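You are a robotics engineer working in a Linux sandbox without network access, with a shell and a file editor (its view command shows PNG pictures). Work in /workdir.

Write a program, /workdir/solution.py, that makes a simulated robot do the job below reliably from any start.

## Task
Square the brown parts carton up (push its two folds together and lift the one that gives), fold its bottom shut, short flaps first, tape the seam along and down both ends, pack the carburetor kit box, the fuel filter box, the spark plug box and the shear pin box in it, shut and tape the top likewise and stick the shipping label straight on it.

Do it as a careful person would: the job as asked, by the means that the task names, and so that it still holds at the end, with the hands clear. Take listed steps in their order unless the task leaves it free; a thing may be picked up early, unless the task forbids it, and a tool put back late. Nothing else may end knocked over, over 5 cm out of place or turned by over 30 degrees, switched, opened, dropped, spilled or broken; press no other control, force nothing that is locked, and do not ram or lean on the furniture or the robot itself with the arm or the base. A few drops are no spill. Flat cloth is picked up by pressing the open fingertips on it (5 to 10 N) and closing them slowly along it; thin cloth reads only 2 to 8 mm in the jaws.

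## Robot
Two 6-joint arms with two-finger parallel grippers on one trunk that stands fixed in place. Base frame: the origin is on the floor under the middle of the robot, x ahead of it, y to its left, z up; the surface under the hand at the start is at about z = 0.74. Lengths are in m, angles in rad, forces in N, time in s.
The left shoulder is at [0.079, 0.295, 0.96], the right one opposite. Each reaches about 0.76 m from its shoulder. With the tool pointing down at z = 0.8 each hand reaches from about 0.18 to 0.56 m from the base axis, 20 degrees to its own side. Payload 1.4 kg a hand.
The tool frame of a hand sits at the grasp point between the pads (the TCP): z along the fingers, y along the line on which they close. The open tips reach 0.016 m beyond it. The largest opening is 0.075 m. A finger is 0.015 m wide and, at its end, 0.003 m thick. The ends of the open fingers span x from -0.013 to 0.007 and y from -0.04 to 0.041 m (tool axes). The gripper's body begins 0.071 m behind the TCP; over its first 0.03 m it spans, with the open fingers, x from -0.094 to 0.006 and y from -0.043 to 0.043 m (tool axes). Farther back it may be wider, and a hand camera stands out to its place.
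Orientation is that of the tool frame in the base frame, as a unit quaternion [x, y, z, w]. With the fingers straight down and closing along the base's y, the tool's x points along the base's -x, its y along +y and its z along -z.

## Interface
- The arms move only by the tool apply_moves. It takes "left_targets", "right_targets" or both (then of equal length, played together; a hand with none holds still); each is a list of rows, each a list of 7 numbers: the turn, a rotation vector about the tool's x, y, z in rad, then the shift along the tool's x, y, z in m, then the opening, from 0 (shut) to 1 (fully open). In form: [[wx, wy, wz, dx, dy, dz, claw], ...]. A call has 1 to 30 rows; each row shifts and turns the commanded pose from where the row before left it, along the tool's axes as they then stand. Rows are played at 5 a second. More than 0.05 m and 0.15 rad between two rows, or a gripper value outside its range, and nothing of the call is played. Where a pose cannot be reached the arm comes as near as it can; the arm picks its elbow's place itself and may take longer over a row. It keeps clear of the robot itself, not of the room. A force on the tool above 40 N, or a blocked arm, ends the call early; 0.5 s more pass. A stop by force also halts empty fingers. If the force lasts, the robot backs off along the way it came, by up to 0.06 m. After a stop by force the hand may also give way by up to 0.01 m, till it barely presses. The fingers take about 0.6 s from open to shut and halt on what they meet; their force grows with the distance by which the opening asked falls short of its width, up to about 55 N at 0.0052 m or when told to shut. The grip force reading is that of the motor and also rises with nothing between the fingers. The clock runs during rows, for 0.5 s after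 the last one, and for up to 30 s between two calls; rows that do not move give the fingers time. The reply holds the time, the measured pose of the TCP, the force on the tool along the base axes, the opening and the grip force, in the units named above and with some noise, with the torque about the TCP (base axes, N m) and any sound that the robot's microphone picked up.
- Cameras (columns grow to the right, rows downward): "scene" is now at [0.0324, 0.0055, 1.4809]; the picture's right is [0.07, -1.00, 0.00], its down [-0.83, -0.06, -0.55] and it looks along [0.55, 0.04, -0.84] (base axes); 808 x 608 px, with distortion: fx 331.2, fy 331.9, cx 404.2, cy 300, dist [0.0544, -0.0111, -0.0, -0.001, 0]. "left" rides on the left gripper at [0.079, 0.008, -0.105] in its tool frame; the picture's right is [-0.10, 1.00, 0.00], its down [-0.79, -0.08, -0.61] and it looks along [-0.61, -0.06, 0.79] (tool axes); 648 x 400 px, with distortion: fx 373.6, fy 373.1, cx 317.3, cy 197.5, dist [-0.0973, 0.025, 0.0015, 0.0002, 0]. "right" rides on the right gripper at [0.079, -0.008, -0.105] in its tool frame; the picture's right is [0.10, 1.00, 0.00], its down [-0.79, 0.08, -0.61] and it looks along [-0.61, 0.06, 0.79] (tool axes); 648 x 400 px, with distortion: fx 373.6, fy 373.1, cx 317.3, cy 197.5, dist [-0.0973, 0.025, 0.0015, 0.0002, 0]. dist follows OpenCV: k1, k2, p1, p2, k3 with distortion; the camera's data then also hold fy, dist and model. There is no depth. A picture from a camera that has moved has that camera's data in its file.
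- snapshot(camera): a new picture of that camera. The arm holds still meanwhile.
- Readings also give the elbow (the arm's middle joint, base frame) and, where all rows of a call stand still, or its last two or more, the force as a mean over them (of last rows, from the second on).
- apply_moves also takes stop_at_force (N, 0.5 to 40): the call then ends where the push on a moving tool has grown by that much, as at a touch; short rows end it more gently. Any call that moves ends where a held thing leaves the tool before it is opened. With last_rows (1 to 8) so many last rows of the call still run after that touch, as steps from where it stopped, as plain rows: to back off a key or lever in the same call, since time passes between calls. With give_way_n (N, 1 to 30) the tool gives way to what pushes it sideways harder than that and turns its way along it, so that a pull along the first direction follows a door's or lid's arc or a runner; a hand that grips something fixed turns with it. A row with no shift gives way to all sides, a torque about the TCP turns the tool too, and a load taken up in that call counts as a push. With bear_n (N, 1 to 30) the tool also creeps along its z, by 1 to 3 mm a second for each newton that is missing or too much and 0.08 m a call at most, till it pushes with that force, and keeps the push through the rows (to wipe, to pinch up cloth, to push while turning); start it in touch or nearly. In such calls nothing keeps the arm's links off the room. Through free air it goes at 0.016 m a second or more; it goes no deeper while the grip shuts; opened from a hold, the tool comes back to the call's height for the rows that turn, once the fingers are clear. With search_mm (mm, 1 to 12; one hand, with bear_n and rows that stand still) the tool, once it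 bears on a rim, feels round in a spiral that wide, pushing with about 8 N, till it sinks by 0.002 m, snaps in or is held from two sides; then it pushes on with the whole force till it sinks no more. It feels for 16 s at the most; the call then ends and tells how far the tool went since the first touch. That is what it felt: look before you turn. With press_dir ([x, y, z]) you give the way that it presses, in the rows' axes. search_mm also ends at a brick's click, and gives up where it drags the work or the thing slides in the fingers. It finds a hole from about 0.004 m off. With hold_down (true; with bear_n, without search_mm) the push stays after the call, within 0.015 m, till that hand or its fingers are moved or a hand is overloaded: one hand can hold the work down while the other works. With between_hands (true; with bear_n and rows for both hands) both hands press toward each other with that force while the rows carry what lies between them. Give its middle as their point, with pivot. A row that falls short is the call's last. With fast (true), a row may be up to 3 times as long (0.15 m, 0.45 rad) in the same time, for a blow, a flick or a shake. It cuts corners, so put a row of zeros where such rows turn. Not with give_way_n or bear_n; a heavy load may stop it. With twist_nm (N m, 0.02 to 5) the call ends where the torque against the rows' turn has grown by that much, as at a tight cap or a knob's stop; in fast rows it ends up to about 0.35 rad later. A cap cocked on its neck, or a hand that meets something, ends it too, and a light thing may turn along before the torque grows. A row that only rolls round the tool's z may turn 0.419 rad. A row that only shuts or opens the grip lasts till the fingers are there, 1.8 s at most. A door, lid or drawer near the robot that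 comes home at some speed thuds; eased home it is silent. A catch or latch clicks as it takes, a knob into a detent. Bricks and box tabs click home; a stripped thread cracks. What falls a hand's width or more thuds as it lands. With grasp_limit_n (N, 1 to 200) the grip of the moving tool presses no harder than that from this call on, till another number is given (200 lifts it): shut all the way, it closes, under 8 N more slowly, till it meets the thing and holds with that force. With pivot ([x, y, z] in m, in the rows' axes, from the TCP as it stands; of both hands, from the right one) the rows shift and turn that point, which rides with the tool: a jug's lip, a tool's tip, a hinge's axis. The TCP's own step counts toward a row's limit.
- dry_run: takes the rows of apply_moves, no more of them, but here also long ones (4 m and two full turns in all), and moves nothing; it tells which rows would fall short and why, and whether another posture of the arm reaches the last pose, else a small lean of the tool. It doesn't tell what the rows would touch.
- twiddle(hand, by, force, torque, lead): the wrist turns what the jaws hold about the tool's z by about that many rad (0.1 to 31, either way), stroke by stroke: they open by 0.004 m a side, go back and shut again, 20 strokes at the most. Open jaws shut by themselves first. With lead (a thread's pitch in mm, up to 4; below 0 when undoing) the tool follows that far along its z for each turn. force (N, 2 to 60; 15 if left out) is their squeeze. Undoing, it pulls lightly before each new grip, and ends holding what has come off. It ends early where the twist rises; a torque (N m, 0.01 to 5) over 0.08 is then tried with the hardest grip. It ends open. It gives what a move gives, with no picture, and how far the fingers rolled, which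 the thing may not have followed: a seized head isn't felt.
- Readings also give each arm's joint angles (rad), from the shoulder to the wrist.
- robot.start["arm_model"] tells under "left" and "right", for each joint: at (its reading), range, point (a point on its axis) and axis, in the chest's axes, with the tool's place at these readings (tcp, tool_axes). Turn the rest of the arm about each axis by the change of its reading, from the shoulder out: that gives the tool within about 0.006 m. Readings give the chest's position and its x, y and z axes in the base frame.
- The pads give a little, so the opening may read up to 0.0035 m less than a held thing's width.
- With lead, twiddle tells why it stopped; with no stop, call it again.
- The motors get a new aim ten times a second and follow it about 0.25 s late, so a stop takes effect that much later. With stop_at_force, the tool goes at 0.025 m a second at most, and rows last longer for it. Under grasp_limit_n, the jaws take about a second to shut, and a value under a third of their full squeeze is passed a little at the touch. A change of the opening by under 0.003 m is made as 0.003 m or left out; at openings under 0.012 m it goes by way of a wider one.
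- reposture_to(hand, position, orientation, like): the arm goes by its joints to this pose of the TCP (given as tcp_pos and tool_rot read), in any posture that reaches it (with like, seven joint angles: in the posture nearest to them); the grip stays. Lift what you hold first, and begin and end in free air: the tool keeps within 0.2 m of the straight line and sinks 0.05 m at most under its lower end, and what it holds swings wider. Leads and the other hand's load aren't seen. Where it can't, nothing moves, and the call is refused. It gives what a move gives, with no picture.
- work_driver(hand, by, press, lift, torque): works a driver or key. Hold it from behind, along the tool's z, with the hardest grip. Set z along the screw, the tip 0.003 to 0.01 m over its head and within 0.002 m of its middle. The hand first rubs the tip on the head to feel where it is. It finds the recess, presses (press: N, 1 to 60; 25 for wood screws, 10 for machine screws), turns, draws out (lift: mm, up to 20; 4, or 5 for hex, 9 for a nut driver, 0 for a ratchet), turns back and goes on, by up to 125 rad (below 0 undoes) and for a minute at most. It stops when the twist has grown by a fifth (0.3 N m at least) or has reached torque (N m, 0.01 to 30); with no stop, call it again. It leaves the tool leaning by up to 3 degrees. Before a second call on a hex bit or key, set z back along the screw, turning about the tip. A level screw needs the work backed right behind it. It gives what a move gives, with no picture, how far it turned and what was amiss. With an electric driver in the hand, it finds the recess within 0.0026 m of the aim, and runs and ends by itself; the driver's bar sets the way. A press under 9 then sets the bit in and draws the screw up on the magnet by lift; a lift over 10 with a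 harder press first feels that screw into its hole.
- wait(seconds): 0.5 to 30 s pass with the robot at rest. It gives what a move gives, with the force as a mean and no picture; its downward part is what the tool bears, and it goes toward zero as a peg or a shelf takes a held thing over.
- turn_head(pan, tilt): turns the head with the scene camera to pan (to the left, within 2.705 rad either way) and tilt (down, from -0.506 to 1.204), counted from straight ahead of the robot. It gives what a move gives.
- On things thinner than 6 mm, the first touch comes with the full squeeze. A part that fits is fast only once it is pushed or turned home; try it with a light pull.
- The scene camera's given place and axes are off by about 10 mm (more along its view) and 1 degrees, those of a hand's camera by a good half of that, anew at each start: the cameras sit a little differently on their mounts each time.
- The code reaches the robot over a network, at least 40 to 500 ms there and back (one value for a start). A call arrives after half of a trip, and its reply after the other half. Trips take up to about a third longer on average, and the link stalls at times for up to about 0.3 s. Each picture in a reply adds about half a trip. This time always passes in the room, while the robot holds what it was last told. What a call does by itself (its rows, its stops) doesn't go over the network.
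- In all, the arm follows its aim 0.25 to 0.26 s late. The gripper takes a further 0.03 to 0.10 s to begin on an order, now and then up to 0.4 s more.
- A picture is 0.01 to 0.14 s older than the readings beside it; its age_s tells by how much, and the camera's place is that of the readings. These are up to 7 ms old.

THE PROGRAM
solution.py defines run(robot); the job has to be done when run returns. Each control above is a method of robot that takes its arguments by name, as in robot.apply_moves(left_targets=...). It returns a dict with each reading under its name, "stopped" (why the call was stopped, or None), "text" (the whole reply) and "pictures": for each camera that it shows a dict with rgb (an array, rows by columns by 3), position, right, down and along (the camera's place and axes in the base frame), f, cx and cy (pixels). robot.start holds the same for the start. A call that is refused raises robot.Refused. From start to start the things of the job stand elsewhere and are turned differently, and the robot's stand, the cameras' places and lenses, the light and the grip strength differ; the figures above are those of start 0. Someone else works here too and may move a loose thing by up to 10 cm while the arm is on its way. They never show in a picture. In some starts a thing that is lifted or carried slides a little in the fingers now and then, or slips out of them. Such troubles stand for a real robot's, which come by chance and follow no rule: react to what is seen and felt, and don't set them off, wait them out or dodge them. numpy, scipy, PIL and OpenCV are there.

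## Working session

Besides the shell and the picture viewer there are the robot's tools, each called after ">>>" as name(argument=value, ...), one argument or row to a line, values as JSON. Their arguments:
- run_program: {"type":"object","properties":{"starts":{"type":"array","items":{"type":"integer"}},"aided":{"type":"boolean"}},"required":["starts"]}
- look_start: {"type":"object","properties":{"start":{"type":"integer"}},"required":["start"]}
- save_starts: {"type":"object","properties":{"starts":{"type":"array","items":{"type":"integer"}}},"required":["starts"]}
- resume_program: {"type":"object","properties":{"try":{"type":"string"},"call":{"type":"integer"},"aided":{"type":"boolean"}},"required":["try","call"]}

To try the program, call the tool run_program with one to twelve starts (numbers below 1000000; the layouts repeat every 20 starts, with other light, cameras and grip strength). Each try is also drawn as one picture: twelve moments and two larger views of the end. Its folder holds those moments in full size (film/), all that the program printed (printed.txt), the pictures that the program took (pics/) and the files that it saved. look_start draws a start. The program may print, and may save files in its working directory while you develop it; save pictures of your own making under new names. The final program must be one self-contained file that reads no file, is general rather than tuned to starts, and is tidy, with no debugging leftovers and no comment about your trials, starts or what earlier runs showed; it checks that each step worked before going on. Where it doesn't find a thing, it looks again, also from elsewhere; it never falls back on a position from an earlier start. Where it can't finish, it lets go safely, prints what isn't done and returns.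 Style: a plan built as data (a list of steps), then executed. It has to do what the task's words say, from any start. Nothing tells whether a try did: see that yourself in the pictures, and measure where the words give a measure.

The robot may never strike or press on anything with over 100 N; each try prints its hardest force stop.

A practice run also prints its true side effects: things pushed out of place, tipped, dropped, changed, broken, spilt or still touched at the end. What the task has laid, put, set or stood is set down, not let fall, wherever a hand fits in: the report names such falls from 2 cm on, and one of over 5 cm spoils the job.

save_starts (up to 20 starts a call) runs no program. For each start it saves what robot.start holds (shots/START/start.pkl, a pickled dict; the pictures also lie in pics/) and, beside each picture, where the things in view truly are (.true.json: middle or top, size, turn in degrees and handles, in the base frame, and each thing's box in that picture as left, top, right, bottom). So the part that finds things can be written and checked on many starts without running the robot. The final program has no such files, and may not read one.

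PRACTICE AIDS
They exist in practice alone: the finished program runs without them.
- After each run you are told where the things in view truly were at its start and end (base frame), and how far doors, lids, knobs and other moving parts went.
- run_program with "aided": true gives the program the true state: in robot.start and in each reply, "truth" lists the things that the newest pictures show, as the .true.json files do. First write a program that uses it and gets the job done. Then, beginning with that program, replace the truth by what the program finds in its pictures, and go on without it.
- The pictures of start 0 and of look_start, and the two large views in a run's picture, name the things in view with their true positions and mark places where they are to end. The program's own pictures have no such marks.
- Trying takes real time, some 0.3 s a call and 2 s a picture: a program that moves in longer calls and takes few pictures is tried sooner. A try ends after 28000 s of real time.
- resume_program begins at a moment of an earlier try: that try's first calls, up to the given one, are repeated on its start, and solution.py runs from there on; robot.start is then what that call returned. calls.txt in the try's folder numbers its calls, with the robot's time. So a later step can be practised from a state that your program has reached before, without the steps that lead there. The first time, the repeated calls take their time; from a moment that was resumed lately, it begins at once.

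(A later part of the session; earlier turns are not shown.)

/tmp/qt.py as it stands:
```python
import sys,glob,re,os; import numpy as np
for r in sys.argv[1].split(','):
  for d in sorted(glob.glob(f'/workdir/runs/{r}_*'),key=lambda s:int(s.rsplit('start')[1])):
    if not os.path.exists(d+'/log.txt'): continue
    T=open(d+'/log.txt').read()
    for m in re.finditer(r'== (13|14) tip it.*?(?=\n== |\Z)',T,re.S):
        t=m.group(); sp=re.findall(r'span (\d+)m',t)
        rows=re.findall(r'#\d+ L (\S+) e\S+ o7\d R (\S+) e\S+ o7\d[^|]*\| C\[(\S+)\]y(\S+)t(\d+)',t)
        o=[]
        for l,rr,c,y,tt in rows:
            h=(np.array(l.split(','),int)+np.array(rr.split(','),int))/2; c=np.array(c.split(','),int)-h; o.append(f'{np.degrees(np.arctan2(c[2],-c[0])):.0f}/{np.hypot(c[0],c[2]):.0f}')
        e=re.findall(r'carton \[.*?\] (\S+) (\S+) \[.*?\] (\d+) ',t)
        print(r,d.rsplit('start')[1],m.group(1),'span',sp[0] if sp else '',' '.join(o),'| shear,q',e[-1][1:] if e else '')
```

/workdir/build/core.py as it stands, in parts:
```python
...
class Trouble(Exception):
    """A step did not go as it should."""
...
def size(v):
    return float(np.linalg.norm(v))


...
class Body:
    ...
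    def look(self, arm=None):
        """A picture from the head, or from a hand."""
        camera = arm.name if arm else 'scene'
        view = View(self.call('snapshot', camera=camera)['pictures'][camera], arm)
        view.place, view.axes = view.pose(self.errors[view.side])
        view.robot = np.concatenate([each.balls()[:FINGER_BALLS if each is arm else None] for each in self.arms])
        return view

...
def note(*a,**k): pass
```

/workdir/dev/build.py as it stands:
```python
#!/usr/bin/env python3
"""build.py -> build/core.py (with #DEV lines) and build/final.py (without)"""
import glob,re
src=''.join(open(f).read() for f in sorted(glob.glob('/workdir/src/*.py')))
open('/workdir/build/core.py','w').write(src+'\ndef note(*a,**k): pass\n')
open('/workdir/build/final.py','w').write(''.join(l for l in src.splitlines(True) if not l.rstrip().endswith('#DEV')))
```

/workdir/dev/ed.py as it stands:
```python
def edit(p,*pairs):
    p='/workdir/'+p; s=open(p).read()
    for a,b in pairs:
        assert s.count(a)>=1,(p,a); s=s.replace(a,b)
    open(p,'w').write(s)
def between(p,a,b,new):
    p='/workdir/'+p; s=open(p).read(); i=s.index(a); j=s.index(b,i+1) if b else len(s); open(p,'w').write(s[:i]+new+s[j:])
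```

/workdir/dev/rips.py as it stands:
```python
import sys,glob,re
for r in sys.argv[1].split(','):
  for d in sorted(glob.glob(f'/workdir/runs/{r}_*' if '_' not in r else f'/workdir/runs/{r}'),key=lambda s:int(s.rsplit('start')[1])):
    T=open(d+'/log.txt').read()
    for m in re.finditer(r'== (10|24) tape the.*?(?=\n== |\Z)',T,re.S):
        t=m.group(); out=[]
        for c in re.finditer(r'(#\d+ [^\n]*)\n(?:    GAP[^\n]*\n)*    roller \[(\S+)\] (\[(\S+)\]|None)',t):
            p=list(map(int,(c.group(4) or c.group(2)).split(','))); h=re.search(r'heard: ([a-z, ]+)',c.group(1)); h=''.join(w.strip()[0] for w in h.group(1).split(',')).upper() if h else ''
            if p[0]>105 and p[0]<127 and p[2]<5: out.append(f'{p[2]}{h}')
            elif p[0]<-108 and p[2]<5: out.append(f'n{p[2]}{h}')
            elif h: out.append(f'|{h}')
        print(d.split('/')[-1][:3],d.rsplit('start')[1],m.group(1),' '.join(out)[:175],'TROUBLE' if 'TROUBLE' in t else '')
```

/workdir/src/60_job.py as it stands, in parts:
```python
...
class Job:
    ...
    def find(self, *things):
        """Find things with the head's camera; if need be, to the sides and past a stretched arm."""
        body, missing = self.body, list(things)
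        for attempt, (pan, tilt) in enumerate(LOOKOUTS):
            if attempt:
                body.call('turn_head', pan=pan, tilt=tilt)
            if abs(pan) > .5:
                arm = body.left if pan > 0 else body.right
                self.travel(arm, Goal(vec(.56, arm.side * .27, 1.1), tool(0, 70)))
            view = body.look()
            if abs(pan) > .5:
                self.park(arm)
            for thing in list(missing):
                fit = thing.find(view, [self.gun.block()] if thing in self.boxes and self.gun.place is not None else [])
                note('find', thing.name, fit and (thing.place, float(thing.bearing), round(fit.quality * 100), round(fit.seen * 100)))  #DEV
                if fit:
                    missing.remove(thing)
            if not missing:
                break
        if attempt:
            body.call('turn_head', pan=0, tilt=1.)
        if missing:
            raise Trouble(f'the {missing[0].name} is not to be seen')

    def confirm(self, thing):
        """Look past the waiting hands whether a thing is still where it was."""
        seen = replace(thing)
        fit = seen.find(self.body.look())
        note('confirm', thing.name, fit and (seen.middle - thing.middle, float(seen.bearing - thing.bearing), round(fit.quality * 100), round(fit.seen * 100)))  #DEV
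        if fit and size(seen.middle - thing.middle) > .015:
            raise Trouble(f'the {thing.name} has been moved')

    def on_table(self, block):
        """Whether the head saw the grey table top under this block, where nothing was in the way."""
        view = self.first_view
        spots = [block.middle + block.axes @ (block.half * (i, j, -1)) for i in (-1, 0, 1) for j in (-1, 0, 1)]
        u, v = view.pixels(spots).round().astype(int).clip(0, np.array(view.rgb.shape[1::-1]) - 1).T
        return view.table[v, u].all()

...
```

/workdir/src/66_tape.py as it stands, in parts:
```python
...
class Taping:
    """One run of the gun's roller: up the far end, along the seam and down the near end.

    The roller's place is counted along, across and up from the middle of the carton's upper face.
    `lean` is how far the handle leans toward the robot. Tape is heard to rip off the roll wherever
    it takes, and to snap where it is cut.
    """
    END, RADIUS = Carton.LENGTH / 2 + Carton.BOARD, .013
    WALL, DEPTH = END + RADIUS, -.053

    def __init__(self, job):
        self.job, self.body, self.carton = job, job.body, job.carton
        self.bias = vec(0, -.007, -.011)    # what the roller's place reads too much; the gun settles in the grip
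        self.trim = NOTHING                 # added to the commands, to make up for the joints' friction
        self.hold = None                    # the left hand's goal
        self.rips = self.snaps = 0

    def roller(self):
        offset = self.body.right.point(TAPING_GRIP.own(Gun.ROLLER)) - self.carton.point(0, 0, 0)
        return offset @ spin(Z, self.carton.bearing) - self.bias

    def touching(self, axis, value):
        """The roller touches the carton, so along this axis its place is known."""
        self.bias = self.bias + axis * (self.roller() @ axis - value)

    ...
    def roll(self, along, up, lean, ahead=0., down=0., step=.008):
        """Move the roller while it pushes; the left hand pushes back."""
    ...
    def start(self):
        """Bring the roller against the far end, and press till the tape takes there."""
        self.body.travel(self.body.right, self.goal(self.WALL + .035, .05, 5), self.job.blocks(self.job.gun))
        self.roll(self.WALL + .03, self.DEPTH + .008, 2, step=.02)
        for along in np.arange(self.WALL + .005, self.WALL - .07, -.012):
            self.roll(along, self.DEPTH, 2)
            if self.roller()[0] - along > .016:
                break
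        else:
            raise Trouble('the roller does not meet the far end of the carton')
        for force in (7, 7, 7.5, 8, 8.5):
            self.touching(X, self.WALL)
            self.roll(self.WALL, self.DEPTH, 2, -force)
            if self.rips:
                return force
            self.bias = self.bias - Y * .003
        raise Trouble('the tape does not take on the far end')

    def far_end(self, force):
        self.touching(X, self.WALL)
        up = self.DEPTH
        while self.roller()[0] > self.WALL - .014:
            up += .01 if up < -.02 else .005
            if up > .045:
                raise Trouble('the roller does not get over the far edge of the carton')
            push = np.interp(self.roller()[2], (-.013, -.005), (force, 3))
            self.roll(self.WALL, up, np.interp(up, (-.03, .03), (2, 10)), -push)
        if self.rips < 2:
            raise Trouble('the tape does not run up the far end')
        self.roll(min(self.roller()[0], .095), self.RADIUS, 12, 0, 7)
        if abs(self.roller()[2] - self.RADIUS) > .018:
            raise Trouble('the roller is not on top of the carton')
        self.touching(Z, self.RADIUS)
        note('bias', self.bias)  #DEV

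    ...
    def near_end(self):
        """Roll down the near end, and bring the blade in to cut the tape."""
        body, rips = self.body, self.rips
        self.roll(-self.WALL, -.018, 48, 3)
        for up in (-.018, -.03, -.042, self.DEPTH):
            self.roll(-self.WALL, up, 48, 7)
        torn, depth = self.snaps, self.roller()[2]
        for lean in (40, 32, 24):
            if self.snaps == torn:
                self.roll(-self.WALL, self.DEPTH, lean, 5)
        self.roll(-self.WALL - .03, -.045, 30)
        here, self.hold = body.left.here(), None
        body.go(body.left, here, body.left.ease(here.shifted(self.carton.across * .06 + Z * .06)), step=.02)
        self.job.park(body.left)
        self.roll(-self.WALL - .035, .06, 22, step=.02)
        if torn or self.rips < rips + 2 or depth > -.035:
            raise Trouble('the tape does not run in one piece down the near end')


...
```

```bash
cd /workdir && dev/py <<'E'
from ed import *
between('src/60_job.py','    def confirm(self, thing):','    def on_table(','''    def confirm(self, thing):
        """Look past the waiting hands whether a thing is still where it was just found."""
        view, before, now = self.body.look(), replace(thing), replace(thing)
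        self.view.robot = np.r_[self.view.robot, view.robot]    # so that both pictures lack the same parts
        seen = before.find(self.view) and now.find(view)
        note('confirm', thing.name, seen and now.middle - before.middle)  #DEV
        if seen and size(now.middle - before.middle) > .015:
            raise Trouble(f'the {thing.name} has been moved')

''')
edit('src/60_job.py',("            view = body.look()\n            if abs(pan)","            view = self.view = body.look()\n            if abs(pan)"))
edit('src/66_tape.py',("self.roll(self.WALL + .03, self.DEPTH + .008, 2, step=.02)","self.roll(self.WALL + .03, self.START + .008, 2, step=.02)"),
 ("self.roll(along, self.DEPTH, 2)","self.roll(along, self.START, 2)"),
 ("""        for force in (7, 7, 7.5, 8, 8.5):
            self.touching(X, self.WALL)
            self.roll(self.WALL, self.DEPTH, 2, -force)
            if self.rips:
                return force
            self.bias = self.bias - Y * .003
""","""        for force, rise in zip((7, 7, 7.5, 8, 8.5), np.linspace(.004, .012, 5)):
            self.touching(X, self.WALL)
            self.roll(self.WALL, self.START + rise, 2, -force)
            if self.rips:
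                return force
"""),
 ("        up = self.DEPTH\n","        up = self.roller()[2]\n"),
 ("WALL, DEPTH = END + RADIUS, -.053","WALL, START, FINISH = END + RADIUS, -.049, -.053"),
 ("(-.018, -.03, -.042, self.DEPTH)","(-.018, -.03, -.042, self.FINISH)"),
 ("self.roll(-self.WALL, self.DEPTH, lean, 5)","self.roll(-self.WALL, self.FINISH, lean, 5)"))
E
grep -n DEPTH src/*.py; python3 dev/build.py; dev/lg 082_start0 10 11 200 | sed -n '3,48p' | grep -E "rip|snap|roller" | sed -E 's/L [-0-9,]+ e[-0-9,]+ o[0-9]+ //; s/R [-0-9,]+ e[-0-9,]+ o[0-9]+ //' | cut -c1-150 | tail -26; python3 /tmp/qt.py 082; python3 dev/rips.py 082
```

```text
#369 >roller [121,-3,-39] [122,-11,-40] [4,4]
#370 heard: rip | ftf2 lw0 >roller [121,-3,-34] [120,-10,-33] [6,10]
#371 heard: rip | C[419,-31,869]y147t90 >roller [122,1,-17] [120,-10,-17] [5,12]
#372 >roller [122,0,-9] [120,-7,-9] [5,12]
#373 >roller [121,0,-4] [120,-8,-4] [5,13]
#374 | C[419,-32,869]y147t90 >roller [113,7,10] [112,-2,10] [0,9]
#375 >roller [92,3,13] [94,-6,14] [-2,6]
#376 heard: rip | C[418,-32,869]y147t90 >roller [83,-1,16] [82,-10,14] [-1,0] >bias [3,-7,-8]
#378 heard: rip >roller [67,1,13] [66,-8,14] [-2,0]
#379 heard: rip >roller [44,1,14] [42,-10,14] [-3,0]
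#380 heard: rip >roller [18,0,14] [17,-11,14] [-3,0]
#382 heard: rip >roller [-14,1,15] [-17,-9,14] [-3,0]
#383 heard: rip >roller [-47,1,16] [-48,-10,14] [-4,0]
#384 heard: rip, rip >roller [-73,0,16] [-74,-11,14] [-4,0]
#385 heard: rip >roller [-92,0,16] [-94,-13,13] [-4,0]
#389 | C[418,-33,869]y147t90 ftf0 >roller [-97,-3,15] [-99,-15,14] [-2,0]
#390 >roller [-99,-4,13] [-102,-15,13] [1,0]
#391 >roller [-100,-3,13] [-103,-14,12] [4,0]
#392 >roller [-105,-2,13] [-109,-13,12] [5,0]
#393 >roller [-122,-6,-8] [-127,-16,-9] [10,0]
#394 >roller [-125,10,-15] [-129,2,-15] [2,-2]
#395 >roller [-120,2,-20] [-127,-7,-20] [1,0]
#396 heard: rip | C[423,-43,873]y150t90 >roller [-108,-4,-12] [-123,-2,-12] [3,-3]
#397 | C[424,-43,873]y150t90 >roller [-108,-3,-23] [-123,0,-22] [5,-7]
#398 heard: rip >roller [-108,0,-38] [-123,2,-37] [5,-9]
#399 | C[430,-48,869]y151t90 >roller [-102,-4,-52] [-125,4,-52] [8,-10]
082 0 13 span 154 53/51 53/51 64/52 80/53 95/54 113/54 129/54 | shear,q ('-1m', '97')
082 0 14 span 154 43/38 44/37 55/38 70/40 86/41 103/43 121/43 | shear,q ('697m', '99')
082 1 13 span 155 50/53 51/52 61/53 79/54 95/53 112/54 132/54 | shear,q ('-238m', '98')
082 1 14 span 155 36/40 37/40 48/40 64/41 81/41 100/42 119/44 | shear,q ('1.2', '99')
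082 9 13 span 153 47/57 47/57 55/54 71/53 87/50 104/45 122/44 | shear,q ('32m', '95')
082 9 14 span 153 32/47 31/47 41/46 54/45 69/43 84/41 101/39 | shear,q ('797m', '96')
082 10 13 span 157 50/53 51/52 61/54 78/55 95/56 113/57 129/58 | shear,q ('510m', '97')
082 10 14 span 158 39/41 37/41 50/43 66/44 84/46 102/47 117/49 | shear,q ('1.6', '100')
082 12 13 span 155 52/50 52/50 61/51 77/50 93/51 111/51 128/50 | shear,q ('293m', '99')
082 12 14 span 156 39/40 39/40 50/40 65/40 80/41 96/41 114/42 | shear,q ('1.9', '100')
082 14 13 span 156 52/52 53/52 64/52 79/54 95/54 112/56 130/57 | shear,q ('126m', '98')
082 14 14 span 156 41/40 40/42 52/43 67/44 82/45 100/47 119/50 | shear,q ('787m', '99')
082 0 10 -59 -53 -51 -50R -48 -40 -33R -17R -9 -4 |R |R |R |R |R |R |RR |R n-9 n-15 n-20 n-12R n-22 n-37R n-52 n-60 n-58S n-49 
082 1 10 -53 -50 -49R -47 -38 -31R -16R -9 -4 |R |R |R |R |R |R |RR |R n-2 n-13 n-16 n-15R n-23 n-39R n-51 n-63 n-57S n-49 
082 9 10 -53 -51 -53R -50 -45 -37R -19 -14R -8 -1 |R |R |R |R |R |R |R |R n-1 n-10 n-15R n-8 |R n-42 |S n-61 
082 10 10 -58 -56 -55 -55 -58 -63 -65 TROUBLE
082 10 10 -57 -53 -53R -50 -43 -37R -21 -13R -6 -2 |R |R |R |R |R |R |R |R n-5 n-11 n-20 n-17 n-11R n-21 n-37R n-56 n-62 n-58S n-50 
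082 12 10 -61 -58 -53 -53R -53 -46 -39 -23R -16R -9 -2 |RR |R |R |R |R |R |RR |R n4 n-10 n-16 n-16 n-8R n-19 n-38R n-50R n-59 n-57S n-56 
082 14 10 -55 -52 -50R -48 -41 -35R -19 -13R -6 4 |R |R |R |R |R |R |R |R |RR n1 n-11 n-16 n-9R n-19 n-34R n-48 n-58 n-53S n-56 
082 16 10 -57 -51 -51 -50 -54 -55 -57 -60 TROUBLE
082 16 10 -58 -54 -51 -50 -51 -60 -61 -62 TROUBLE
082 16 10  TROUBLE
082 16 10 -53 -51 -48 -46 -53 -52 TROUBLE
```

>>> run_program(
  starts=[3,6,7,16],
  aided=true,
)

```text
start 3: the program ran to its end; ended at 415 s after 254 calls; force stops 0; side effects: none; picture: runs/085_start3/film.png
truly, at the start (base frame, m): brown parts carton middle [0.38, 0.039, 0.742], turned -104.0 degrees; carburetor kit box middle [0.379, 0.309, 0.757], turned 57.0 degrees; brown parts carton inside top [0.335, 0.051, 0.818], turned -104.0 degrees; fuel filter box middle [0.516, 0.23, 0.761], turned -168.0 degrees; spark plug box middle [0.216, 0.236, 0.753], turned -124.0 degrees; shear pin box middle [0.267, 0.447, 0.755], turned 1.0 degrees; shipping label middle [0.514, -0.214, 0.815], turned -105.0 degrees; brown parts carton back bottom flap middle [0.255, -0.084, 0.751], turned to 0.0 degrees (shut 90.0, open 0.0); brown parts carton front bottom flap middle [0.292, 0.062, 0.742], turned to 0.0 degrees (shut 90.0, open 0.0); brown parts carton left bottom flap middle [0.303, 0.09, 0.748], turned to 0.0 degrees (shut 90.0, open 0.0); brown parts carton back wall middle [0.343, -0.106, 0.751], turned to 178.0 degrees (shut 90.0, open 0.0); brown parts carton left wall middle [0.388, 0.068, 0.748], turned to 2.0 degrees (shut 90.0, open 0.0); brown parts carton back top flap middle [0.432, -0.129, 0.751], turned to 0.0 degrees (shut 90.0, open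 0.0); brown parts carton front top flap middle [0.469, 0.016, 0.742], turned to 0.0 degrees (shut 90.0, open 0.0); brown parts carton left top flap middle [0.472, 0.047, 0.748], turned to 0.0 degrees (shut 90.0, open 0.0); label feeder middle [0.539, -0.221, 0.777], turned -105.0 degrees
truly, at the end (base frame, m): carburetor kit box middle [0.425, 0.366, 0.757], turned 0.0 degrees; fuel filter box middle [0.307, 0.335, 0.761], turned 179.0 degrees; shipping label middle [0.514, -0.214, 0.815], turned -105.0 degrees; red tape gun middle [0.352, -0.396, 0.769], turned -5.0 degrees
truly, parts that move: brown parts carton back bottom flap turns from 90 (shut) to 0 (open) degrees: 0 at the start, -24.6 to 0 on the way, -24 at the end; brown parts carton front bottom flap turns from 90 (shut) to 0 (open) degrees: 0 at the start, 0 to 0.2 on the way, 0.1 at the end; brown parts carton left bottom flap turns from 90 (shut) to 0 (open) degrees: 0 at the start, 0 to 0.3 on the way, 0.3 at the end; brown parts carton back wall turns from 90 (shut) to 0 (open) degrees: 178 at the start, 177.7 to 178 on the way, 177.7 at the end; brown parts carton left wall turns from 90 (shut) to 0 (open) degrees: 2 at the start, 2 to 2.3 on the way, 2.3 at the end; brown parts carton back top flap turns from 90 (shut) to 0 (open) degrees: 0 at the start, -0.2 to 0 on the way, -0.2 at the end; brown parts carton front top flap turns from 90 (shut) to 0 (open) degrees: 0 at the start, 0 to 0.8 on the way, 0.7 at the end; brown parts carton left top flap turns from 90 (shut) to 0 (open) degrees: 0 at the start, -0.4 to 0 on the way, -0.3 at the end

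start 6: the program ran to its end; ended at 360 s after 241 calls; force stops 0; side effects: parcel plugs on the floor; parcel pins on the floor; parcel filter on the floor; parcel kit on the floor; parcel filter was dropped, not set down; parcel pins was dropped, not set down; picture: runs/085_start6/film.png
truly, at the start (base frame, m): carburetor kit box middle [0.629, 0.15, 0.757], turned 6.0 degrees; brown parts carton inside top [0.249, -0.147, 0.818], turned -104.0 degrees; fuel filter box middle [0.513, 0.075, 0.761], turned -151.0 degrees; spark plug box middle [0.345, 0.072, 0.753], turned -134.0 degrees; shear pin box middle [0.519, 0.231, 0.755], turned -135.0 degrees; shipping label middle [0.223, -0.471, 0.815], turned -147.0 degrees; brown parts carton front top flap middle [0.384, -0.181, 0.742], turned to 0.0 degrees (shut 90.0, open 0.0); brown parts carton left top flap middle [0.387, -0.151, 0.748], turned to 0.0 degrees (shut 90.0, open 0.0); brown parts carton back top flap middle [0.348, -0.326, 0.751], turned to 0.0 degrees (shut 90.0, open 0.0); brown parts carton back wall middle [0.259, -0.304, 0.751], turned to 178.0 degrees (shut 90.0, open 0.0); brown parts carton left wall middle [0.302, -0.129, 0.748], turned to 2.0 degrees (shut 90.0, open 0.0); brown parts carton front bottom flap middle [0.207, -0.137, 0.742], turned to 0.0 degrees (shut 90.0, open 0.0); brown parts carton left bottom flap middle [0.218, -0.108, 0.748], turned to 0.0 degrees (shut 90.0, open 0.0); brown parts carton back bottom flap middle [0.17, -0.282, 0.751], turned to 0.0 degrees (shut 90.0, open 0.0); label feeder middle [0.238, -0.493, 0.777], turned -147.0 degrees; carton leaflet middle [0.614, -0.409, 0.873], turned -137.0 degrees
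truly, at the end (base frame, m): fuel filter box middle [0.319, 0.304, 0.021], turned 146.0 degrees; carton leaflet middle [0.614, -0.409, 0.873], turned -137.0 degrees
truly, parts that move: brown parts carton front top flap turns from 90 (shut) to 0 (open) degrees: 0 at the start, 0 to 0 on the way, 0 at the end; brown parts carton left top flap turns from 90 (shut) to 0 (open) degrees: 0 at the start, 0 to 0 on the way, 0 at the end; brown parts carton back top flap turns from 90 (shut) to 0 (open) degrees: 0 at the start, 0 to 0 on the way, 0 at the end; brown parts carton back wall turns from 90 (shut) to 0 (open) degrees: 178 at the start, 178 to 178 on the way, 178 at the end; brown parts carton left wall turns from 90 (shut) to 0 (open) degrees: 2 at the start, 2 to 2 on the way, 2 at the end; brown parts carton front bottom flap turns from 90 (shut) to 0 (open) degrees: 0 at the start, 0 to 0 on the way, 0 at the end; brown parts carton left bottom flap turns from 90 (shut) to 0 (open) degrees: 0 at the start, 0 to 0 on the way, 0 at the end; brown parts carton back bottom flap turns from 90 (shut) to 0 (open) degrees: 0 at the start, 0 to 0 on the way, 0 at the end

start 7: the program ran to its end; ended at 397 s after 211 calls; force stops 0; side effects: none; picture: runs/085_start7/film.png
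truly, at the start (base frame, m): brown parts carton middle [0.458, -0.125, 0.742], turned -104.0 degrees; carburetor kit box middle [0.542, 0.147, 0.757], turned -168.0 degrees; brown parts carton inside top [0.413, -0.114, 0.818], turned -104.0 degrees; fuel filter box middle [0.665, -0.044, 0.761], turned -176.0 degrees; spark plug box middle [0.385, 0.133, 0.753], turned -159.0 degrees; shear pin box middle [0.52, 0.288, 0.755], turned 14.0 degrees; shipping label middle [0.706, -0.412, 0.815], turned -69.0 degrees; brown parts carton back bottom flap middle [0.334, -0.248, 0.751], turned to 0.0 degrees (shut 90.0, open 0.0); brown parts carton front bottom flap middle [0.37, -0.103, 0.742], turned to 0.0 degrees (shut 90.0, open 0.0); brown parts carton left bottom flap middle [0.381, -0.075, 0.748], turned to 0.0 degrees (shut 90.0, open 0.0); brown parts carton back wall middle [0.422, -0.27, 0.751], turned to 178.0 degrees (shut 90.0, open 0.0); brown parts carton left wall middle [0.466, -0.096, 0.748], turned to 2.0 degrees (shut 90.0, open 0.0); brown parts carton back top flap middle [0.511, -0.293, 0.751], turned to 0.0 degrees (shut 90.0, open 0.0); brown parts carton front top flap middle [0.547, -0.147, 0.742], turned to 0.0 degrees (shut 90.0, open 0.0); brown parts carton left top flap middle [0.551, -0.117, 0.748], turned to 0.0 degrees (shut 90.0, open 0.0)
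truly, at the end (base frame, m): brown parts carton middle [0.451, -0.018, 0.742], turned -97.0 degrees; carburetor kit box middle [0.428, 0.389, 0.757], turned -150.0 degrees; fuel filter box middle [0.665, -0.044, 0.761], turned -176.0 degrees; spark plug box middle [0.336, 0.477, 0.753], turned -150.0 degrees; shear pin box middle [0.52, 0.288, 0.755], turned 14.0 degrees; shipping label middle [0.706, -0.412, 0.815], turned -69.0 degrees; red tape gun middle [0.541, -0.572, 0.769], turned 1.0 degrees
truly, parts that move: brown parts carton back bottom flap turns from 90 (shut) to 0 (open) degrees: 0 at the start, 0 to 0 on the way, 0 at the end; brown parts carton front bottom flap turns from 90 (shut) to 0 (open) degrees: 0 at the start, 0 to 0 on the way, 0 at the end; brown parts carton left bottom flap turns from 90 (shut) to 0 (open) degrees: 0 at the start, 0 to 0 on the way, 0 at the end; brown parts carton back wall turns from 90 (shut) to 0 (open) degrees: 178 at the start, 178 to 178 on the way, 178 at the end; brown parts carton left wall turns from 90 (shut) to 0 (open) degrees: 2 at the start, 2 to 2 on the way, 2 at the end; brown parts carton back top flap turns from 90 (shut) to 0 (open) degrees: 0 at the start, 0 to 0 on the way, 0 at the end; brown parts carton front top flap turns from 90 (shut) to 0 (open) degrees: 0 at the start, 0 to 0 on the way, 0 at the end; brown parts carton left top flap turns from 90 (shut) to 0 (open) degrees: 0 at the start, 0 to 0 on the way, 0 at the end

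start 16: the program ran to its end; ended at 1957 s after 1049 calls; force stops 0; side effects: none; picture: runs/085_start16/film.png
truly, at the start (base frame, m): brown parts carton middle [0.33, 0.015, 0.742], turned -90.0 degrees; carburetor kit box middle [0.411, 0.402, 0.757], turned -75.0 degrees; brown parts carton inside top [0.283, 0.015, 0.818], turned -90.0 degrees; fuel filter box middle [0.4, 0.277, 0.761], turned -153.0 degrees; spark plug box middle [0.368, 0.169, 0.753], turned 2.0 degrees; shear pin box middle [0.245, 0.395, 0.755], turned 153.0 degrees; shipping label middle [0.5, -0.305, 0.815], turned -90.0 degrees; brown parts carton back bottom flap middle [0.239, -0.135, 0.751], turned to 0.0 degrees (shut 90.0, open 0.0); brown parts carton front bottom flap middle [0.239, 0.015, 0.742], turned to 0.0 degrees (shut 90.0, open 0.0); brown parts carton back wall middle [0.33, -0.135, 0.751], turned to 178.0 degrees (shut 90.0, open 0.0); brown parts carton left bottom flap middle [0.243, 0.045, 0.748], turned to 0.0 degrees (shut 90.0, open 0.0); brown parts carton left wall middle [0.33, 0.045, 0.748], turned to 2.0 degrees (shut 90.0, open 0.0); brown parts carton back top flap middle [0.421, -0.135, 0.751], turned to 0.0 degrees (shut 90.0, open 0.0); brown parts carton front top flap middle [0.421, 0.015, 0.742], turned to 0.0 degrees (shut 90.0, open 0.0); brown parts carton left top flap middle [0.417, 0.045, 0.748], turned to 0.0 degrees (shut 90.0, open 0.0); label feeder middle [0.526, -0.305, 0.777], turned -90.0 degrees
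truly, at the end (base frame, m): brown parts carton middle [0.481, 0.092, 0.799], turned -16.0 degrees; carburetor kit box middle [0.428, 0.067, 0.767], turned -12.0 degrees; fuel filter box middle [0.404, 0.007, 0.769], turned 164.0 degrees; spark plug box middle [0.504, -0.029, 0.761], turned -18.0 degrees; shear pin box middle [0.52, 0.034, 0.765], turned 163.0 degrees; shipping label middle [0.5, -0.305, 0.815], turned -90.0 degrees; red tape gun middle [0.349, -0.415, 0.769], turned -87.0 degrees; label feeder middle [0.526, -0.305, 0.777], turned -90.0 degrees
truly, parts that move: brown parts carton back bottom flap turns from 90 (shut) to 0 (open) degrees: 0 at the start, -75.3 to 90.3 on the way, 89.5 at the end; brown parts carton front bottom flap turns from 90 (shut) to 0 (open) degrees: 0 at the start, 0 to 90.3 on the way, 88.4 at the end; brown parts carton back wall turns from 90 (shut) to 0 (open) degrees: 178 at the start, 45 to 178 on the way, 91.7 at the end; brown parts carton left bottom flap turns from 90 (shut) to 0 (open) degrees: 0 at the start, 0 to 146.6 on the way, 89.6 at the end; brown parts carton left wall turns from 90 (shut) to 0 (open) degrees: 2 at the start, 2 to 135 on the way, 88.3 at the end; brown parts carton back top flap turns from 90 (shut) to 0 (open) degrees: 0 at the start, -2.9 to 9.9 on the way, 1.4 at the end; brown parts carton front top flap turns from 90 (shut) to 0 (open) degrees: 0 at the start, -2.6 to 5.2 on the way, 1.5 at the end; brown parts carton left top flap turns from 90 (shut) to 0 (open) degrees: 0 at the start, -72.8 to 135.4 on the way, 82 at the end
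```

```bash
cd /workdir && dev/st 085 150
```

```text
085_start3 #70 1 'the carburetor kit box is not where it was') @see_box:2086<grip_box:2103<move_box:2147<clear_work_area:215
    #188 2 '(stopped in row 2 (left hand): the arm was blocked (hand on something outside); the commanded pose is now the measured one)') @raise_flap:1412
    #209 2 'the fingertip does not meet the edge of the flap') @meet_edge:1380<raise_flap:1395
    #228 2 'the fingertip does not meet the edge of the flap') @meet_edge:1380<raise_flap:1395
    #247 2 'the fingertip does not meet the edge of the flap') @meet_edge:1380<raise_flap:1395
    END FAIL 2 t 415 real 396
085_start6 #108 1 'the shear pin box is not to be seen') @find:1210<move_box:2150<clear_work_area:2156
    #150 1 'the carburetor kit box is not to be seen') @find:1210<move_box:2150<clear_work_area:2156
    #192 1 'the spark plug box is not to be seen') @find:1210<move_box:2150<clear_work_area:2156
    #234 1 'the fuel filter box is not to be seen') @find:1210<move_box:2150<clear_work_area:2156
    END FAIL 1 t 360 real 333
085_start7 #147 2 'the fingertip does not meet the edge of the flap') @meet_edge:1380<raise_flap:1395
    #166 2 'the fingertip does not meet the edge of the flap') @meet_edge:1380<raise_flap:1395
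    #185 2 'the fingertip does not meet the edge of the flap') @meet_edge:1380<raise_flap:1395
    #204 2 'the fingertip does not meet the edge of the flap') @meet_edge:1380<raise_flap:1395
    END FAIL 2 t 396 real 371
085_start16 #250 8 '(stopped in row 15 (right hand): the held thing left the tool; the commanded pose is now the measured one)') @travel:665<lay_gun:1718<turn_gun:1752
    #297 10 'the roller is not on top of the carton') @far_end:1850<tape:1912
    #350 10 'the roller is not on top of the carton') @far_end:1850<tape:1912
    #436 10 'the tape does not run in one piece down the near end') @near_end:1900<tape:1917
    #629 17 'the carburetor kit box is not where it was') @see_box:2086<grip_box:2103<pack:2192
    #835 22 'a long flap is not creased') @fold_long_flaps:1663
    #903 22 'a long flap is not creased') @fold_long_flaps:1663
    #972 22 'a long flap is not creased') @fold_long_flaps:1663
    #1042 22 'a long flap is not creased') @fold_long_flaps:1663
    END FAIL 22 t 1957 real 2162
```

```bash
cd /workdir && cat solution.py && ls runs | tail -5 && dev/lg 085_start7 2 2 190 | sed -n '1,45p'
```

```text
import sys; sys.path.insert(0,'/workdir/dev'); import harness
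def run(robot): harness.run(robot)
084_start0
085_start16
085_start3
085_start6
085_start7
### 085_start7
== 2 raise a flap of the flat carton (call 110, t 173)
#111 look scene >find flat carton ([438,-193,740] -13.2 96 100) >ease -608m >drag [425,-100,740] -6.0 658m 902m
#112 L 456,-110,796 e-1,0,5 o0 | lw2
#113 R 421,-276,795 e3,-1,4 o0
#114 look scene >confirm flat carton [0,1,0]
#115 L 453,-109,751 e24,-25,42 o0 R 419,-275,751 e14,1,15 o0
#116 L 453,-95,752 e33,-54,47 o0 R 418,-261,751 e15,-19,14 o0 | C[440,-186,746]y-104t0
#117 L 448,-67,752 e35,-54,44 o0 R 415,-231,751 e14,-17,14 o0 | C[436,-162,746]y-103t0
#118 L 444,-42,751 e38,-54,41 o0 R 412,-206,751 e12,-14,14 o0 | C[434,-139,746]y-102t0
#119 L 435,-15,751 e40,-52,38 o0 R 413,-183,751 e9,-13,14 o0 | C[432,-117,746]y-100t0
#120 L 436,-16,751 e40,-52,38 o0 R 414,-182,751 e8,-11,14 o0
#121 L 432,-12,792 e-3,4,-8 o0 R 410,-185,793 e-3,-2,-7 o0 | C[432,-116,746]y-100t0
#122 L 261,501,1028 e1,1,-2 o75
#123 R 259,-501,1026 e-1,-1,-4 o75 | C[444,-43,742]y-100t0 lw0
#124 look scene >find flat carton ([428,-111,740] -9.3 96 100) >ease 12m >drag [440,-80,740] -6.0 593m 902m
#125 L 441,-25,798 e-1,2,6 o0 | C[432,-116,746]y-100t0 lw2
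#126 R 416,-191,797 e2,3,5 o0
#127 look scene >confirm flat carton [0,0,0]
#128 L 440,-25,749 e11,-10,27 o0 R 413,-193,751 e13,6,16 o0 | C[431,-116,746]y-100t0
#129 L 443,-17,748 e9,-35,28 o0 R 414,-186,751 e-7,-15,12 o0 | C[434,-111,746]y-100t0
#130 L 449,2,749 e11,-34,27 o0 R 427,-166,751 e-7,-14,13 o0 | C[443,-94,746]y-97t0
#131 L 449,3,748 e11,-35,26 o0 R 428,-166,750 e-9,-15,13 o0 | C[443,-92,746]y-97t0
#132 L 445,7,788 e-4,3,-10 o0 R 424,-168,793 e-3,-1,-7 o0
#133 L 263,502,1031 e3,2,1 o75
#134 R 261,-504,1028 e2,-4,-1 o75 | C[452,-18,742]y-97t0 lw0
#135 look scene >find flat carton ([440,-87,740] -5.8 96 100) >ease 360m
#136 L 455,-120,796 e3,-2,3 o0 | C[443,-92,746]y-97t0 lw2
#137 R 313,-147,798 e2,3,1 o75
#138 look scene >confirm flat carton [0,0,0]
#139 L 451,-115,750 e25,-42,77 o0 R 302,-153,750 e3,3,2 o75
#140 L 450,-115,751 e36,-44,75 o0
#141 R 309,-151,752 e-3,-1,-3 o75 >miss [3,1,2]
#142 R 315,-151,755 e-3,0,-1 o75 >miss [2,0,0]
#143 R 316,-151,754 e-9,0,-2 o75 >miss [8,0,0]
#144 R 316,-152,750 e-19,-1,-6 o75 >miss [16,1,3]
#145 R 315,-154,746 e-29,-2,-12 o75 >miss [24,2,5]
#146 R 315,-154,744 e-35,-2,-15 o75 >miss [31,2,6]
#147 R 314,-155,749 e-22,-6,-19 o75 >edge -6m -25m -2m
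print: Trying to raise a flap of the flat carton: the fingertip does not meet the edge of the flap.
TROUBLE 2 Trouble('the fingertip does not meet the edge of the flap')
@ meet_edge:1380 < raise_flap:1395 < carry_out:2446
#148 look scene
#149 L 447,-112,818 e-3,3,-12 o0
#150 R 311,-156,825 e-3,-1,-4 o75
```

```bash
cd /workdir && dev/lg 085_start6 0 1 200 | grep -E "find|move|box|TROUBLE|thud" | head -24; ls runs/085_start6/v0[5-9]* | tr '\n' ' '; ls shots | tr '\n' ' '
```

```text
#61 look scene >find tape gun None >find flat carton ([267,-242,740] -13.3 98 79) >find shipping label ([212,-479,815] -57.9 100 96) >find carburetor kit box ([624,131,740] 5.5 98 100) >find fuel filt
#63 look scene >find tape gun None
#65 look scene >find tape gun None
#69 R 260,-500,1029 e0,0,-1 o75 >find tape gun ([-28,-532,769] -36.7 90 61)
== 1 move the boxes out of the way (call 72, t 118)
#73 look scene >find shear pin box ([518,213,740] 43.2 92 100) >move shear pin box 250m 0 0 [510,300,740] -30
#76 look left >box [9,6,0] 390m (98 100) ([8,-12] -1)
#79 look left >box [0,1,0] 245m (98 100) ([8,-11] -1)
#92 L 510,300,749 e2,-1,3 o74 heard: thud
#95 look scene >find shear pin box None
#97 look scene >find shear pin box None
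#99 look scene >find shear pin box None
#103 R 263,-501,1027 e3,-1,-2 o75 >find shear pin box None
#107 L 260,500,1025 e0,0,-5 o74 >find shear pin box None
print: Trying to move the boxes out of the way: the shear pin box is not to be seen.
TROUBLE 1 Trouble('the shear pin box is not to be seen')
@ find:1210 < move_box:2150 < clear_work_area:2156 < carry_out:2446
== 1 move the boxes out of the way (call 114, t 179)
#115 look scene >find carburetor kit box ([623,132,740] 5.3 97 100) >move carburetor kit box 250m 0 30 [450,420,740] 30
#118 look left >box [1,3,0] -1.1 (96 76) ([-5,-15] -2)
#121 look left >box [7,2,0] 219m (94 95) ([2,-14] -2)
#134 L 451,421,753 e-1,2,2 o75 heard: thud
#137 look scene >find carburetor kit box None
#139 look scene >find carburetor kit box None
runs/085_start6/v050_right.pkl runs/085_start6/v053_right.pkl runs/085_start6/v056_right.pkl runs/085_start6/v059_right.pkl runs/085_start6/v061_scene.pkl runs/085_start6/v063_scene.pkl runs/085_start6/v065_scene.pkl runs/085_start6/v068_scene.pkl runs/085_start6/v071_scene.pkl runs/085_start6/v073_scene.pkl runs/085_start6/v076_left.pkl runs/085_start6/v079_left.pkl runs/085_start6/v095_scene.pkl runs/085_start6/v097_scene.pkl runs/085_start6/v099_scene.pkl 0 1 10 11 12 13 14 15 16 17 18 19 2 3 4 5 6 7 8 9 
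```

```bash
cd /workdir && python3 dev/views.py 2 1 - runs/085_start6/v071_scene.pkl runs/085_start6/v068_scene.pkl; for s in 3 7; do echo == $s; grep -E "^    (edge|miss)" runs/085_start$s/log.txt | tail -16 | tr -d '\n' | tr -s ' '; echo; done; echo; for f in runs/08[12]_start*/log.txt; do echo $f $(grep -E "^    edge" $f | tr -s ' '); done
```

```text
== 3
 miss [1,2,-2] edge -1m 22m 9m miss [3,2,4] miss [3,0,2] miss [-2,-1,-2] miss [-2,0,-4] miss [0,2,-1] miss [-1,-1,-2] edge -1m 21m 9m miss [3,2,4] miss [3,1,1] miss [0,0,-2] miss [-2,-2,-6] miss [0,-1,-2] miss [0,1,-2] edge -1m 22m 10m
== 7
 miss [31,2,6] edge -6m -24m -1m miss [4,1,2] miss [1,-1,-1] miss [7,-2,-1] miss [15,-1,0] miss [23,2,5] miss [30,2,6] edge -6m -24m -2m miss [5,0,2] miss [-1,-3,-2] miss [7,-3,-1] miss [14,-3,-1] miss [22,-3,-1] miss [29,-3,-1] edge -5m -23m 5m

runs/081_start11/log.txt edge -1m 3m 3m
runs/081_start13/log.txt edge -1m 4m 2m
runs/081_start15/log.txt edge 2m -1m 3m edge 2m -3m 5m edge 1m -0m 1m
runs/081_start16/log.txt edge 2m -2m 1m
runs/081_start17/log.txt edge 1m 2m 3m
runs/081_start18/log.txt edge -1m 2m 2m
runs/081_start19/log.txt edge 0m 3m 3m edge 0m 3m 4m edge -1m 3m 3m
runs/081_start4/log.txt edge -2m 5m 3m
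runs/081_start8/log.txt edge 1m -4m -1m
runs/081_start9/log.txt edge -2m -1m 1m
runs/082_start0/log.txt edge -0m 1m 2m
runs/082_start1/log.txt edge 1m 1m 2m
runs/082_start10/log.txt edge 1m -0m 2m
runs/082_start12/log.txt edge -2m 0m 2m
runs/082_start14/log.txt edge 2m -1m 1m
runs/082_start16/log.txt edge 2m -1m 1m
runs/082_start3/log.txt
runs/082_start6/log.txt
runs/082_start7/log.txt edge -6m -9m -1m
runs/082_start9/log.txt edge -2m -1m 1m
```

View /workdir/pics/a.png

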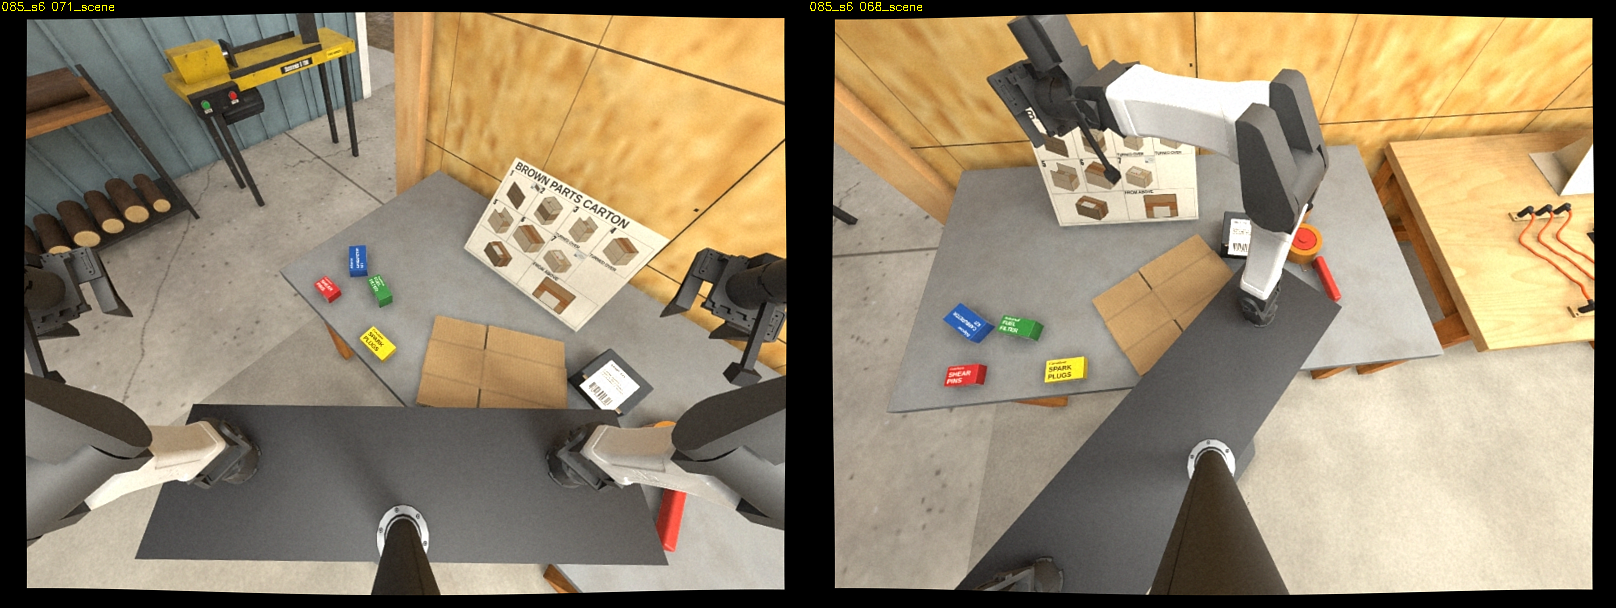

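```bash
cd /workdir && dev/lg 085_start3 2 2 170 | grep -v "^@" | awk '/#17[0-9]|#18[0-9]/' | tail -16; echo; dev/lg 085_start16 22 22 175 | awk '/#80[0-9]|#81[0-9]|#82[0-9]|#83[0-5]/'
```

```text
#174 look scene >confirm flat carton [-1,0,0]
#175 L 432,50,749 e16,-28,53 o0 R 287,24,757 e5,7,12 o75
#176 L 433,50,749 e33,-36,55 o0
#177 R 287,21,756 e-2,-3,-4 o75 >miss [3,3,5]
#178 R 294,24,759 e-2,-1,-4 o75 >miss [1,-1,1]
#179 R 302,19,760 e-2,-3,-3 o75 >miss [0,2,1]
#180 R 309,20,763 e-2,-3,-1 o75 >miss [0,1,-2]
#181 R 317,19,765 e-1,-2,1 o75 >miss [-1,0,-4]
#182 R 317,19,763 e-5,-1,2 o75 >miss [5,-1,-2]
#183 R 317,19,761 e-20,5,-6 o75 >edge -0m 1m 4m >flap 0m 75m 7
#184 L 432,50,749 e42,-38,55 o0 R 319,18,776 e-30,-4,-31 o75 >flap 11.8 75m 7
#185 L 432,48,750 e48,-41,55 o0 R 322,15,787 e-35,-2,-34 o75 >flap 20.7 74m 7
#186 L 431,47,750 e52,-43,55 o0 R 328,12,799 e-38,-2,-33 o75 >flap 30.5 73m 7
#187 L 432,47,750 e56,-43,55 o0 R 340,10,813 e-35,-1,-28 o75 >flap 45.1 72m 7
#188 L 435,44,755 e62,-47,59 o0 R 338,7,811 e-50,2,-37 o75 stopped in row 2 (left hand): the arm was blocked (hand on something outside); the command
#189 look scene

#812 look scene >carton [413,-39] -32.5 119m [89.8,90.8,-0.1,3.7] 96 (err [-8,-12] -1 true 80,88,1,-2)
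#813 L 356,23,973 e-6,-2,4 o17 | fbf88 lbf90 lw88 rbf0
#814 R 328,-120,970 e5,-3,1 o0 | fbf0
#815 L 356,20,876 e-6,-5,7 o15 R 334,-114,896 e9,-1,0 o0 | fbf88
#816 L 346,30,849 e0,-10,21 o15 R 344,-90,902 e3,-2,-2 o0 | ltf89 >felt [-593] [53] ((5 0)) [0,0,0]
#817 L 346,16,848 e-1,7,14 o15 R 358,-75,907 e-1,-5,-5 o0 | C[427,-26,798]y-27t88 btf5 ltf94 >felt [18.0] [61] ((5 2)) [2.0,-0.4,0.0]
#818 L 355,13,849 e-7,-3,13 o15 R 364,-68,888 e-2,-8,-6 o0 | C[441,-17,798]y-20t88 btf8 ltf96 >felt [35.7] [48] ((5 -4)) [4.0,0.8,0.0] >felt [35.7] [48] ((5 -4)) [0,0,0]
#819 L 356,18,849 e15,-11,20 o15 R 372,-64,873 e1,-12,-6 o0 | C[446,0,798]y-13t88 btf7 ltf98 >felt [56.8] [43] ((5 3)) [0.9,1.5,0.0]
#820 L 357,24,848 e11,-12,20 o15 R 379,-58,857 e2,-15,-4 o0 | C[449,18,798]y-7t88 btf3 ltf101 >felt [80.3] [46] ((5 15)) [1.7,2.5,0.0]
#821 L 358,26,848 e6,-15,19 o15 R 379,-57,849 e3,-14,8 o0 | ltf102 btf0 >felt [90.2] [46] ((5 24)) [2.3,2.8,0.0]
#822 look scene
#823 L 355,25,864 e-7,-1,-3 o15 R 375,-57,843 e17,6,23 o0 | C[449,18,798]y-10t92 ltf80
#824 L 437,59,924 e-5,-11,21 o0 | C[449,19,798]y-10t92
#825 L 423,39,908 e-3,-7,1 o0 >felt [7.6] [59] ((6 10)) [0,0,0]
#826 L 382,5,908 e-6,-4,2 o0 R 382,-52,842 e-7,-1,10 o0 | C[456,25,798]y-10t92 >felt [44.6] [83] ((6 7)) [57,-91,0]
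#827 L 377,6,863 e-5,-6,8 o0 R 385,-52,844 e17,18,25 o0 >felt [77.0] [62] ((6 -19)) [-766,-611,0]
#828 L 384,11,838 e-9,-10,15 o0 R 339,-89,808 e5,3,1 o0 | C[457,27,798]y-10t90 ltf110 >felt [102.0] [53] ((6 -25)) [-1.9,-1.2,0.0]
#829 L 386,9,834 e1,-10,17 o0 R 362,-81,809 e2,-2,-4 o0 | C[456,25,798]y-10t92 ltf114
#831 look scene
#832 L 412,31,955 e-8,-6,-5 o0 R 349,-80,948 e2,0,-10 o0 | C[457,30,798]y-10t88 ltf80 bbf0
#833 L 263,499,1032 e3,-1,2 o75 | bbf90 fbf0
#834 R 264,-498,1024 e3,1,-5 o75
#835 look scene >carton [449,16] -10.3 80m [88.6,89.3,-1.2,28.6] 95 (err [-8,-14] 0 true 80,88,1,1)
```

```bash
cd /workdir && for s in 4 8 9 11 13 15 16 17 18 19; do echo "s$s: $(dev/lg 081_start$s 22 22 260 | grep -E 'look scene >carton' | head -1 | sed -E 's/.*true //; s/\).*//') | $(dev/lg 081_start$s 22 22 260 | grep -oE 'btf-?[0-9]+|TROUBLE 22' | head -22 | tr '\n' ' ')"; done; dev/lg 081_start13 22 22 170 | sed -n '/== 22/,$p' | head -18
```

```text
s4: 81,83,1,1 | btf5 btf11 btf16 btf22 btf23 btf8 TROUBLE 22 btf12 btf15 btf18 btf16 btf8 TROUBLE 22 btf11 btf15 btf16 btf8 TROUBLE 22 
s8: 80,88,1,1 | btf7 btf14 btf19 btf25 btf26 btf27 btf28 TROUBLE 22 btf16 btf12 btf17 btf25 btf26 btf27 btf28 TROUBLE 22 btf15 btf13 btf18 btf26 btf29 btf30 
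s9:  | 
s11: 81,87,1,1 | btf9 btf18 btf26 btf31 btf32 btf34 btf35 btf37 btf40 btf42 btf47 btf51 btf57 btf90 btf53 
s13: 81,87,0,0 | btf11 btf24 btf33 btf36 btf48 btf58 btf65 btf82 btf90 btf53 
s15:  | 
s16: 81,89,1,1 | btf10 btf15 btf20 btf30 btf31 btf33 btf36 btf39 btf43 btf49 btf89 btf90 btf53 
s17:  | 
s18: 81,84,0,0 | btf7 btf13 btf15 btf17 btf18 btf24 btf28 btf32 btf41 btf48 btf53 btf60 btf70 btf80 btf83 btf86 btf87 btf89 btf90 btf53 
s19: 82,88,-2,0 | btf8 btf14 btf21 btf30 btf35 btf37 btf38 btf42 btf47 btf53 btf62 btf83 btf85 btf90 btf53 
== 22 fold the long top flaps (call 533, t 1092)
#534 look scene >carton [397,-14] -34.4 818m [90.8,91.9,5.3,-2.6] 96 (err [-3,10] 2 true 81,87,0,0)
#535 L 445,93,971 e1,2,2 o18 | lbf90 lw87 bbf0 rbf0
#536 R 305,-123,938 e5,-1,-4 o75 | bbf90 lbf0
#537 L 442,81,890 e4,-2,9 o0 R 308,-117,871 e6,0,1 o75 | lbf90
#538 L 426,62,878 e2,0,-2 o0 R 320,-92,872 e0,0,-4 o75 >felt [-2.1] [49] ((5 -10)) [0,0,0]
#539 L 425,61,878 e22,14,-6 o0 R 328,-81,870 e-10,-6,-14 o75 | btf11 ftf2 lw88 >felt [13.9] [49] ((5 -6)) [-185,4,0]
#540 L 425,61,879 e21,12,-5 o0 R 334,-70,865 e-9,-4,-8 o75 | C[400,-23,795]y-36t90 btf24 ftf3 rtf88 >felt [29.2] [48] ((5 -1)) [-215,134,0] >felt [29.2] [48] ((5 -1)) [0,
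#541 L 427,63,878 e20,13,-5 o0 R 341,-60,862 e-5,-1,1 o75 | C[402,-21,795]y-36t90 btf33 ftf4 ltf82 >felt [42.2] [53] ((5 3)) [15,132,0]
#542 L 433,68,879 e24,15,-4 o0 R 347,-52,860 e3,4,14 o75 | C[407,-16,795]y-37t90 btf36 >felt [50.1] [59] ((5 3)) [-240,60,0]
#543 L 432,67,879 e26,14,-3 o0 R 353,-45,852 e12,12,20 o75 | btf48 ftf6 ltf85 rtf89 >felt [60.3] [62] ((5 -3)) [-1246,-585,0]
#544 L 432,67,879 e25,11,-1 o0 R 356,-40,845 e23,20,30 o75 | btf58 ltf86 >felt [68.4] [64] ((5 -12)) [-2.1,-1.2,0.0]
#545 L 432,67,879 e23,8,0 o0 R 359,-39,840 e33,26,38 o75 | btf65 ltf87 >felt [73.2] [65] ((5 -23)) [-3.0,-1.7,0.0]
#546 L 419,66,877 e15,7,-2 o0 R 353,-42,827 e31,25,32 o75 | C[399,-19,795]y-33t90 btf82 ftf5 ltf89 rtf90 >felt [85.6] [58] ((5 -25)) [-3.9,-2.2,0.0]
#547 look scene
#548 L 428,63,904 e3,0,-2 o0 R 353,-43,820 e35,29,36 o75 | C[398,-20,795]y-33t90 btf90 ltf90 ftf0 >felt [-1.9] [54] ((6 10)) [0,0,0]
#549 L 416,46,911 e22,14,-4 o0 R 351,-43,819 e11,16,20 o75 | ftf16 >felt [16.7] [65] ((6 14)) [-246,-371,0]
#550 L 407,33,907 e24,10,9 o0 R 352,-43,819 e13,18,22 o75 | ftf27 >felt [30.6] [67] ((6 7)) [-312,-780,0]
```

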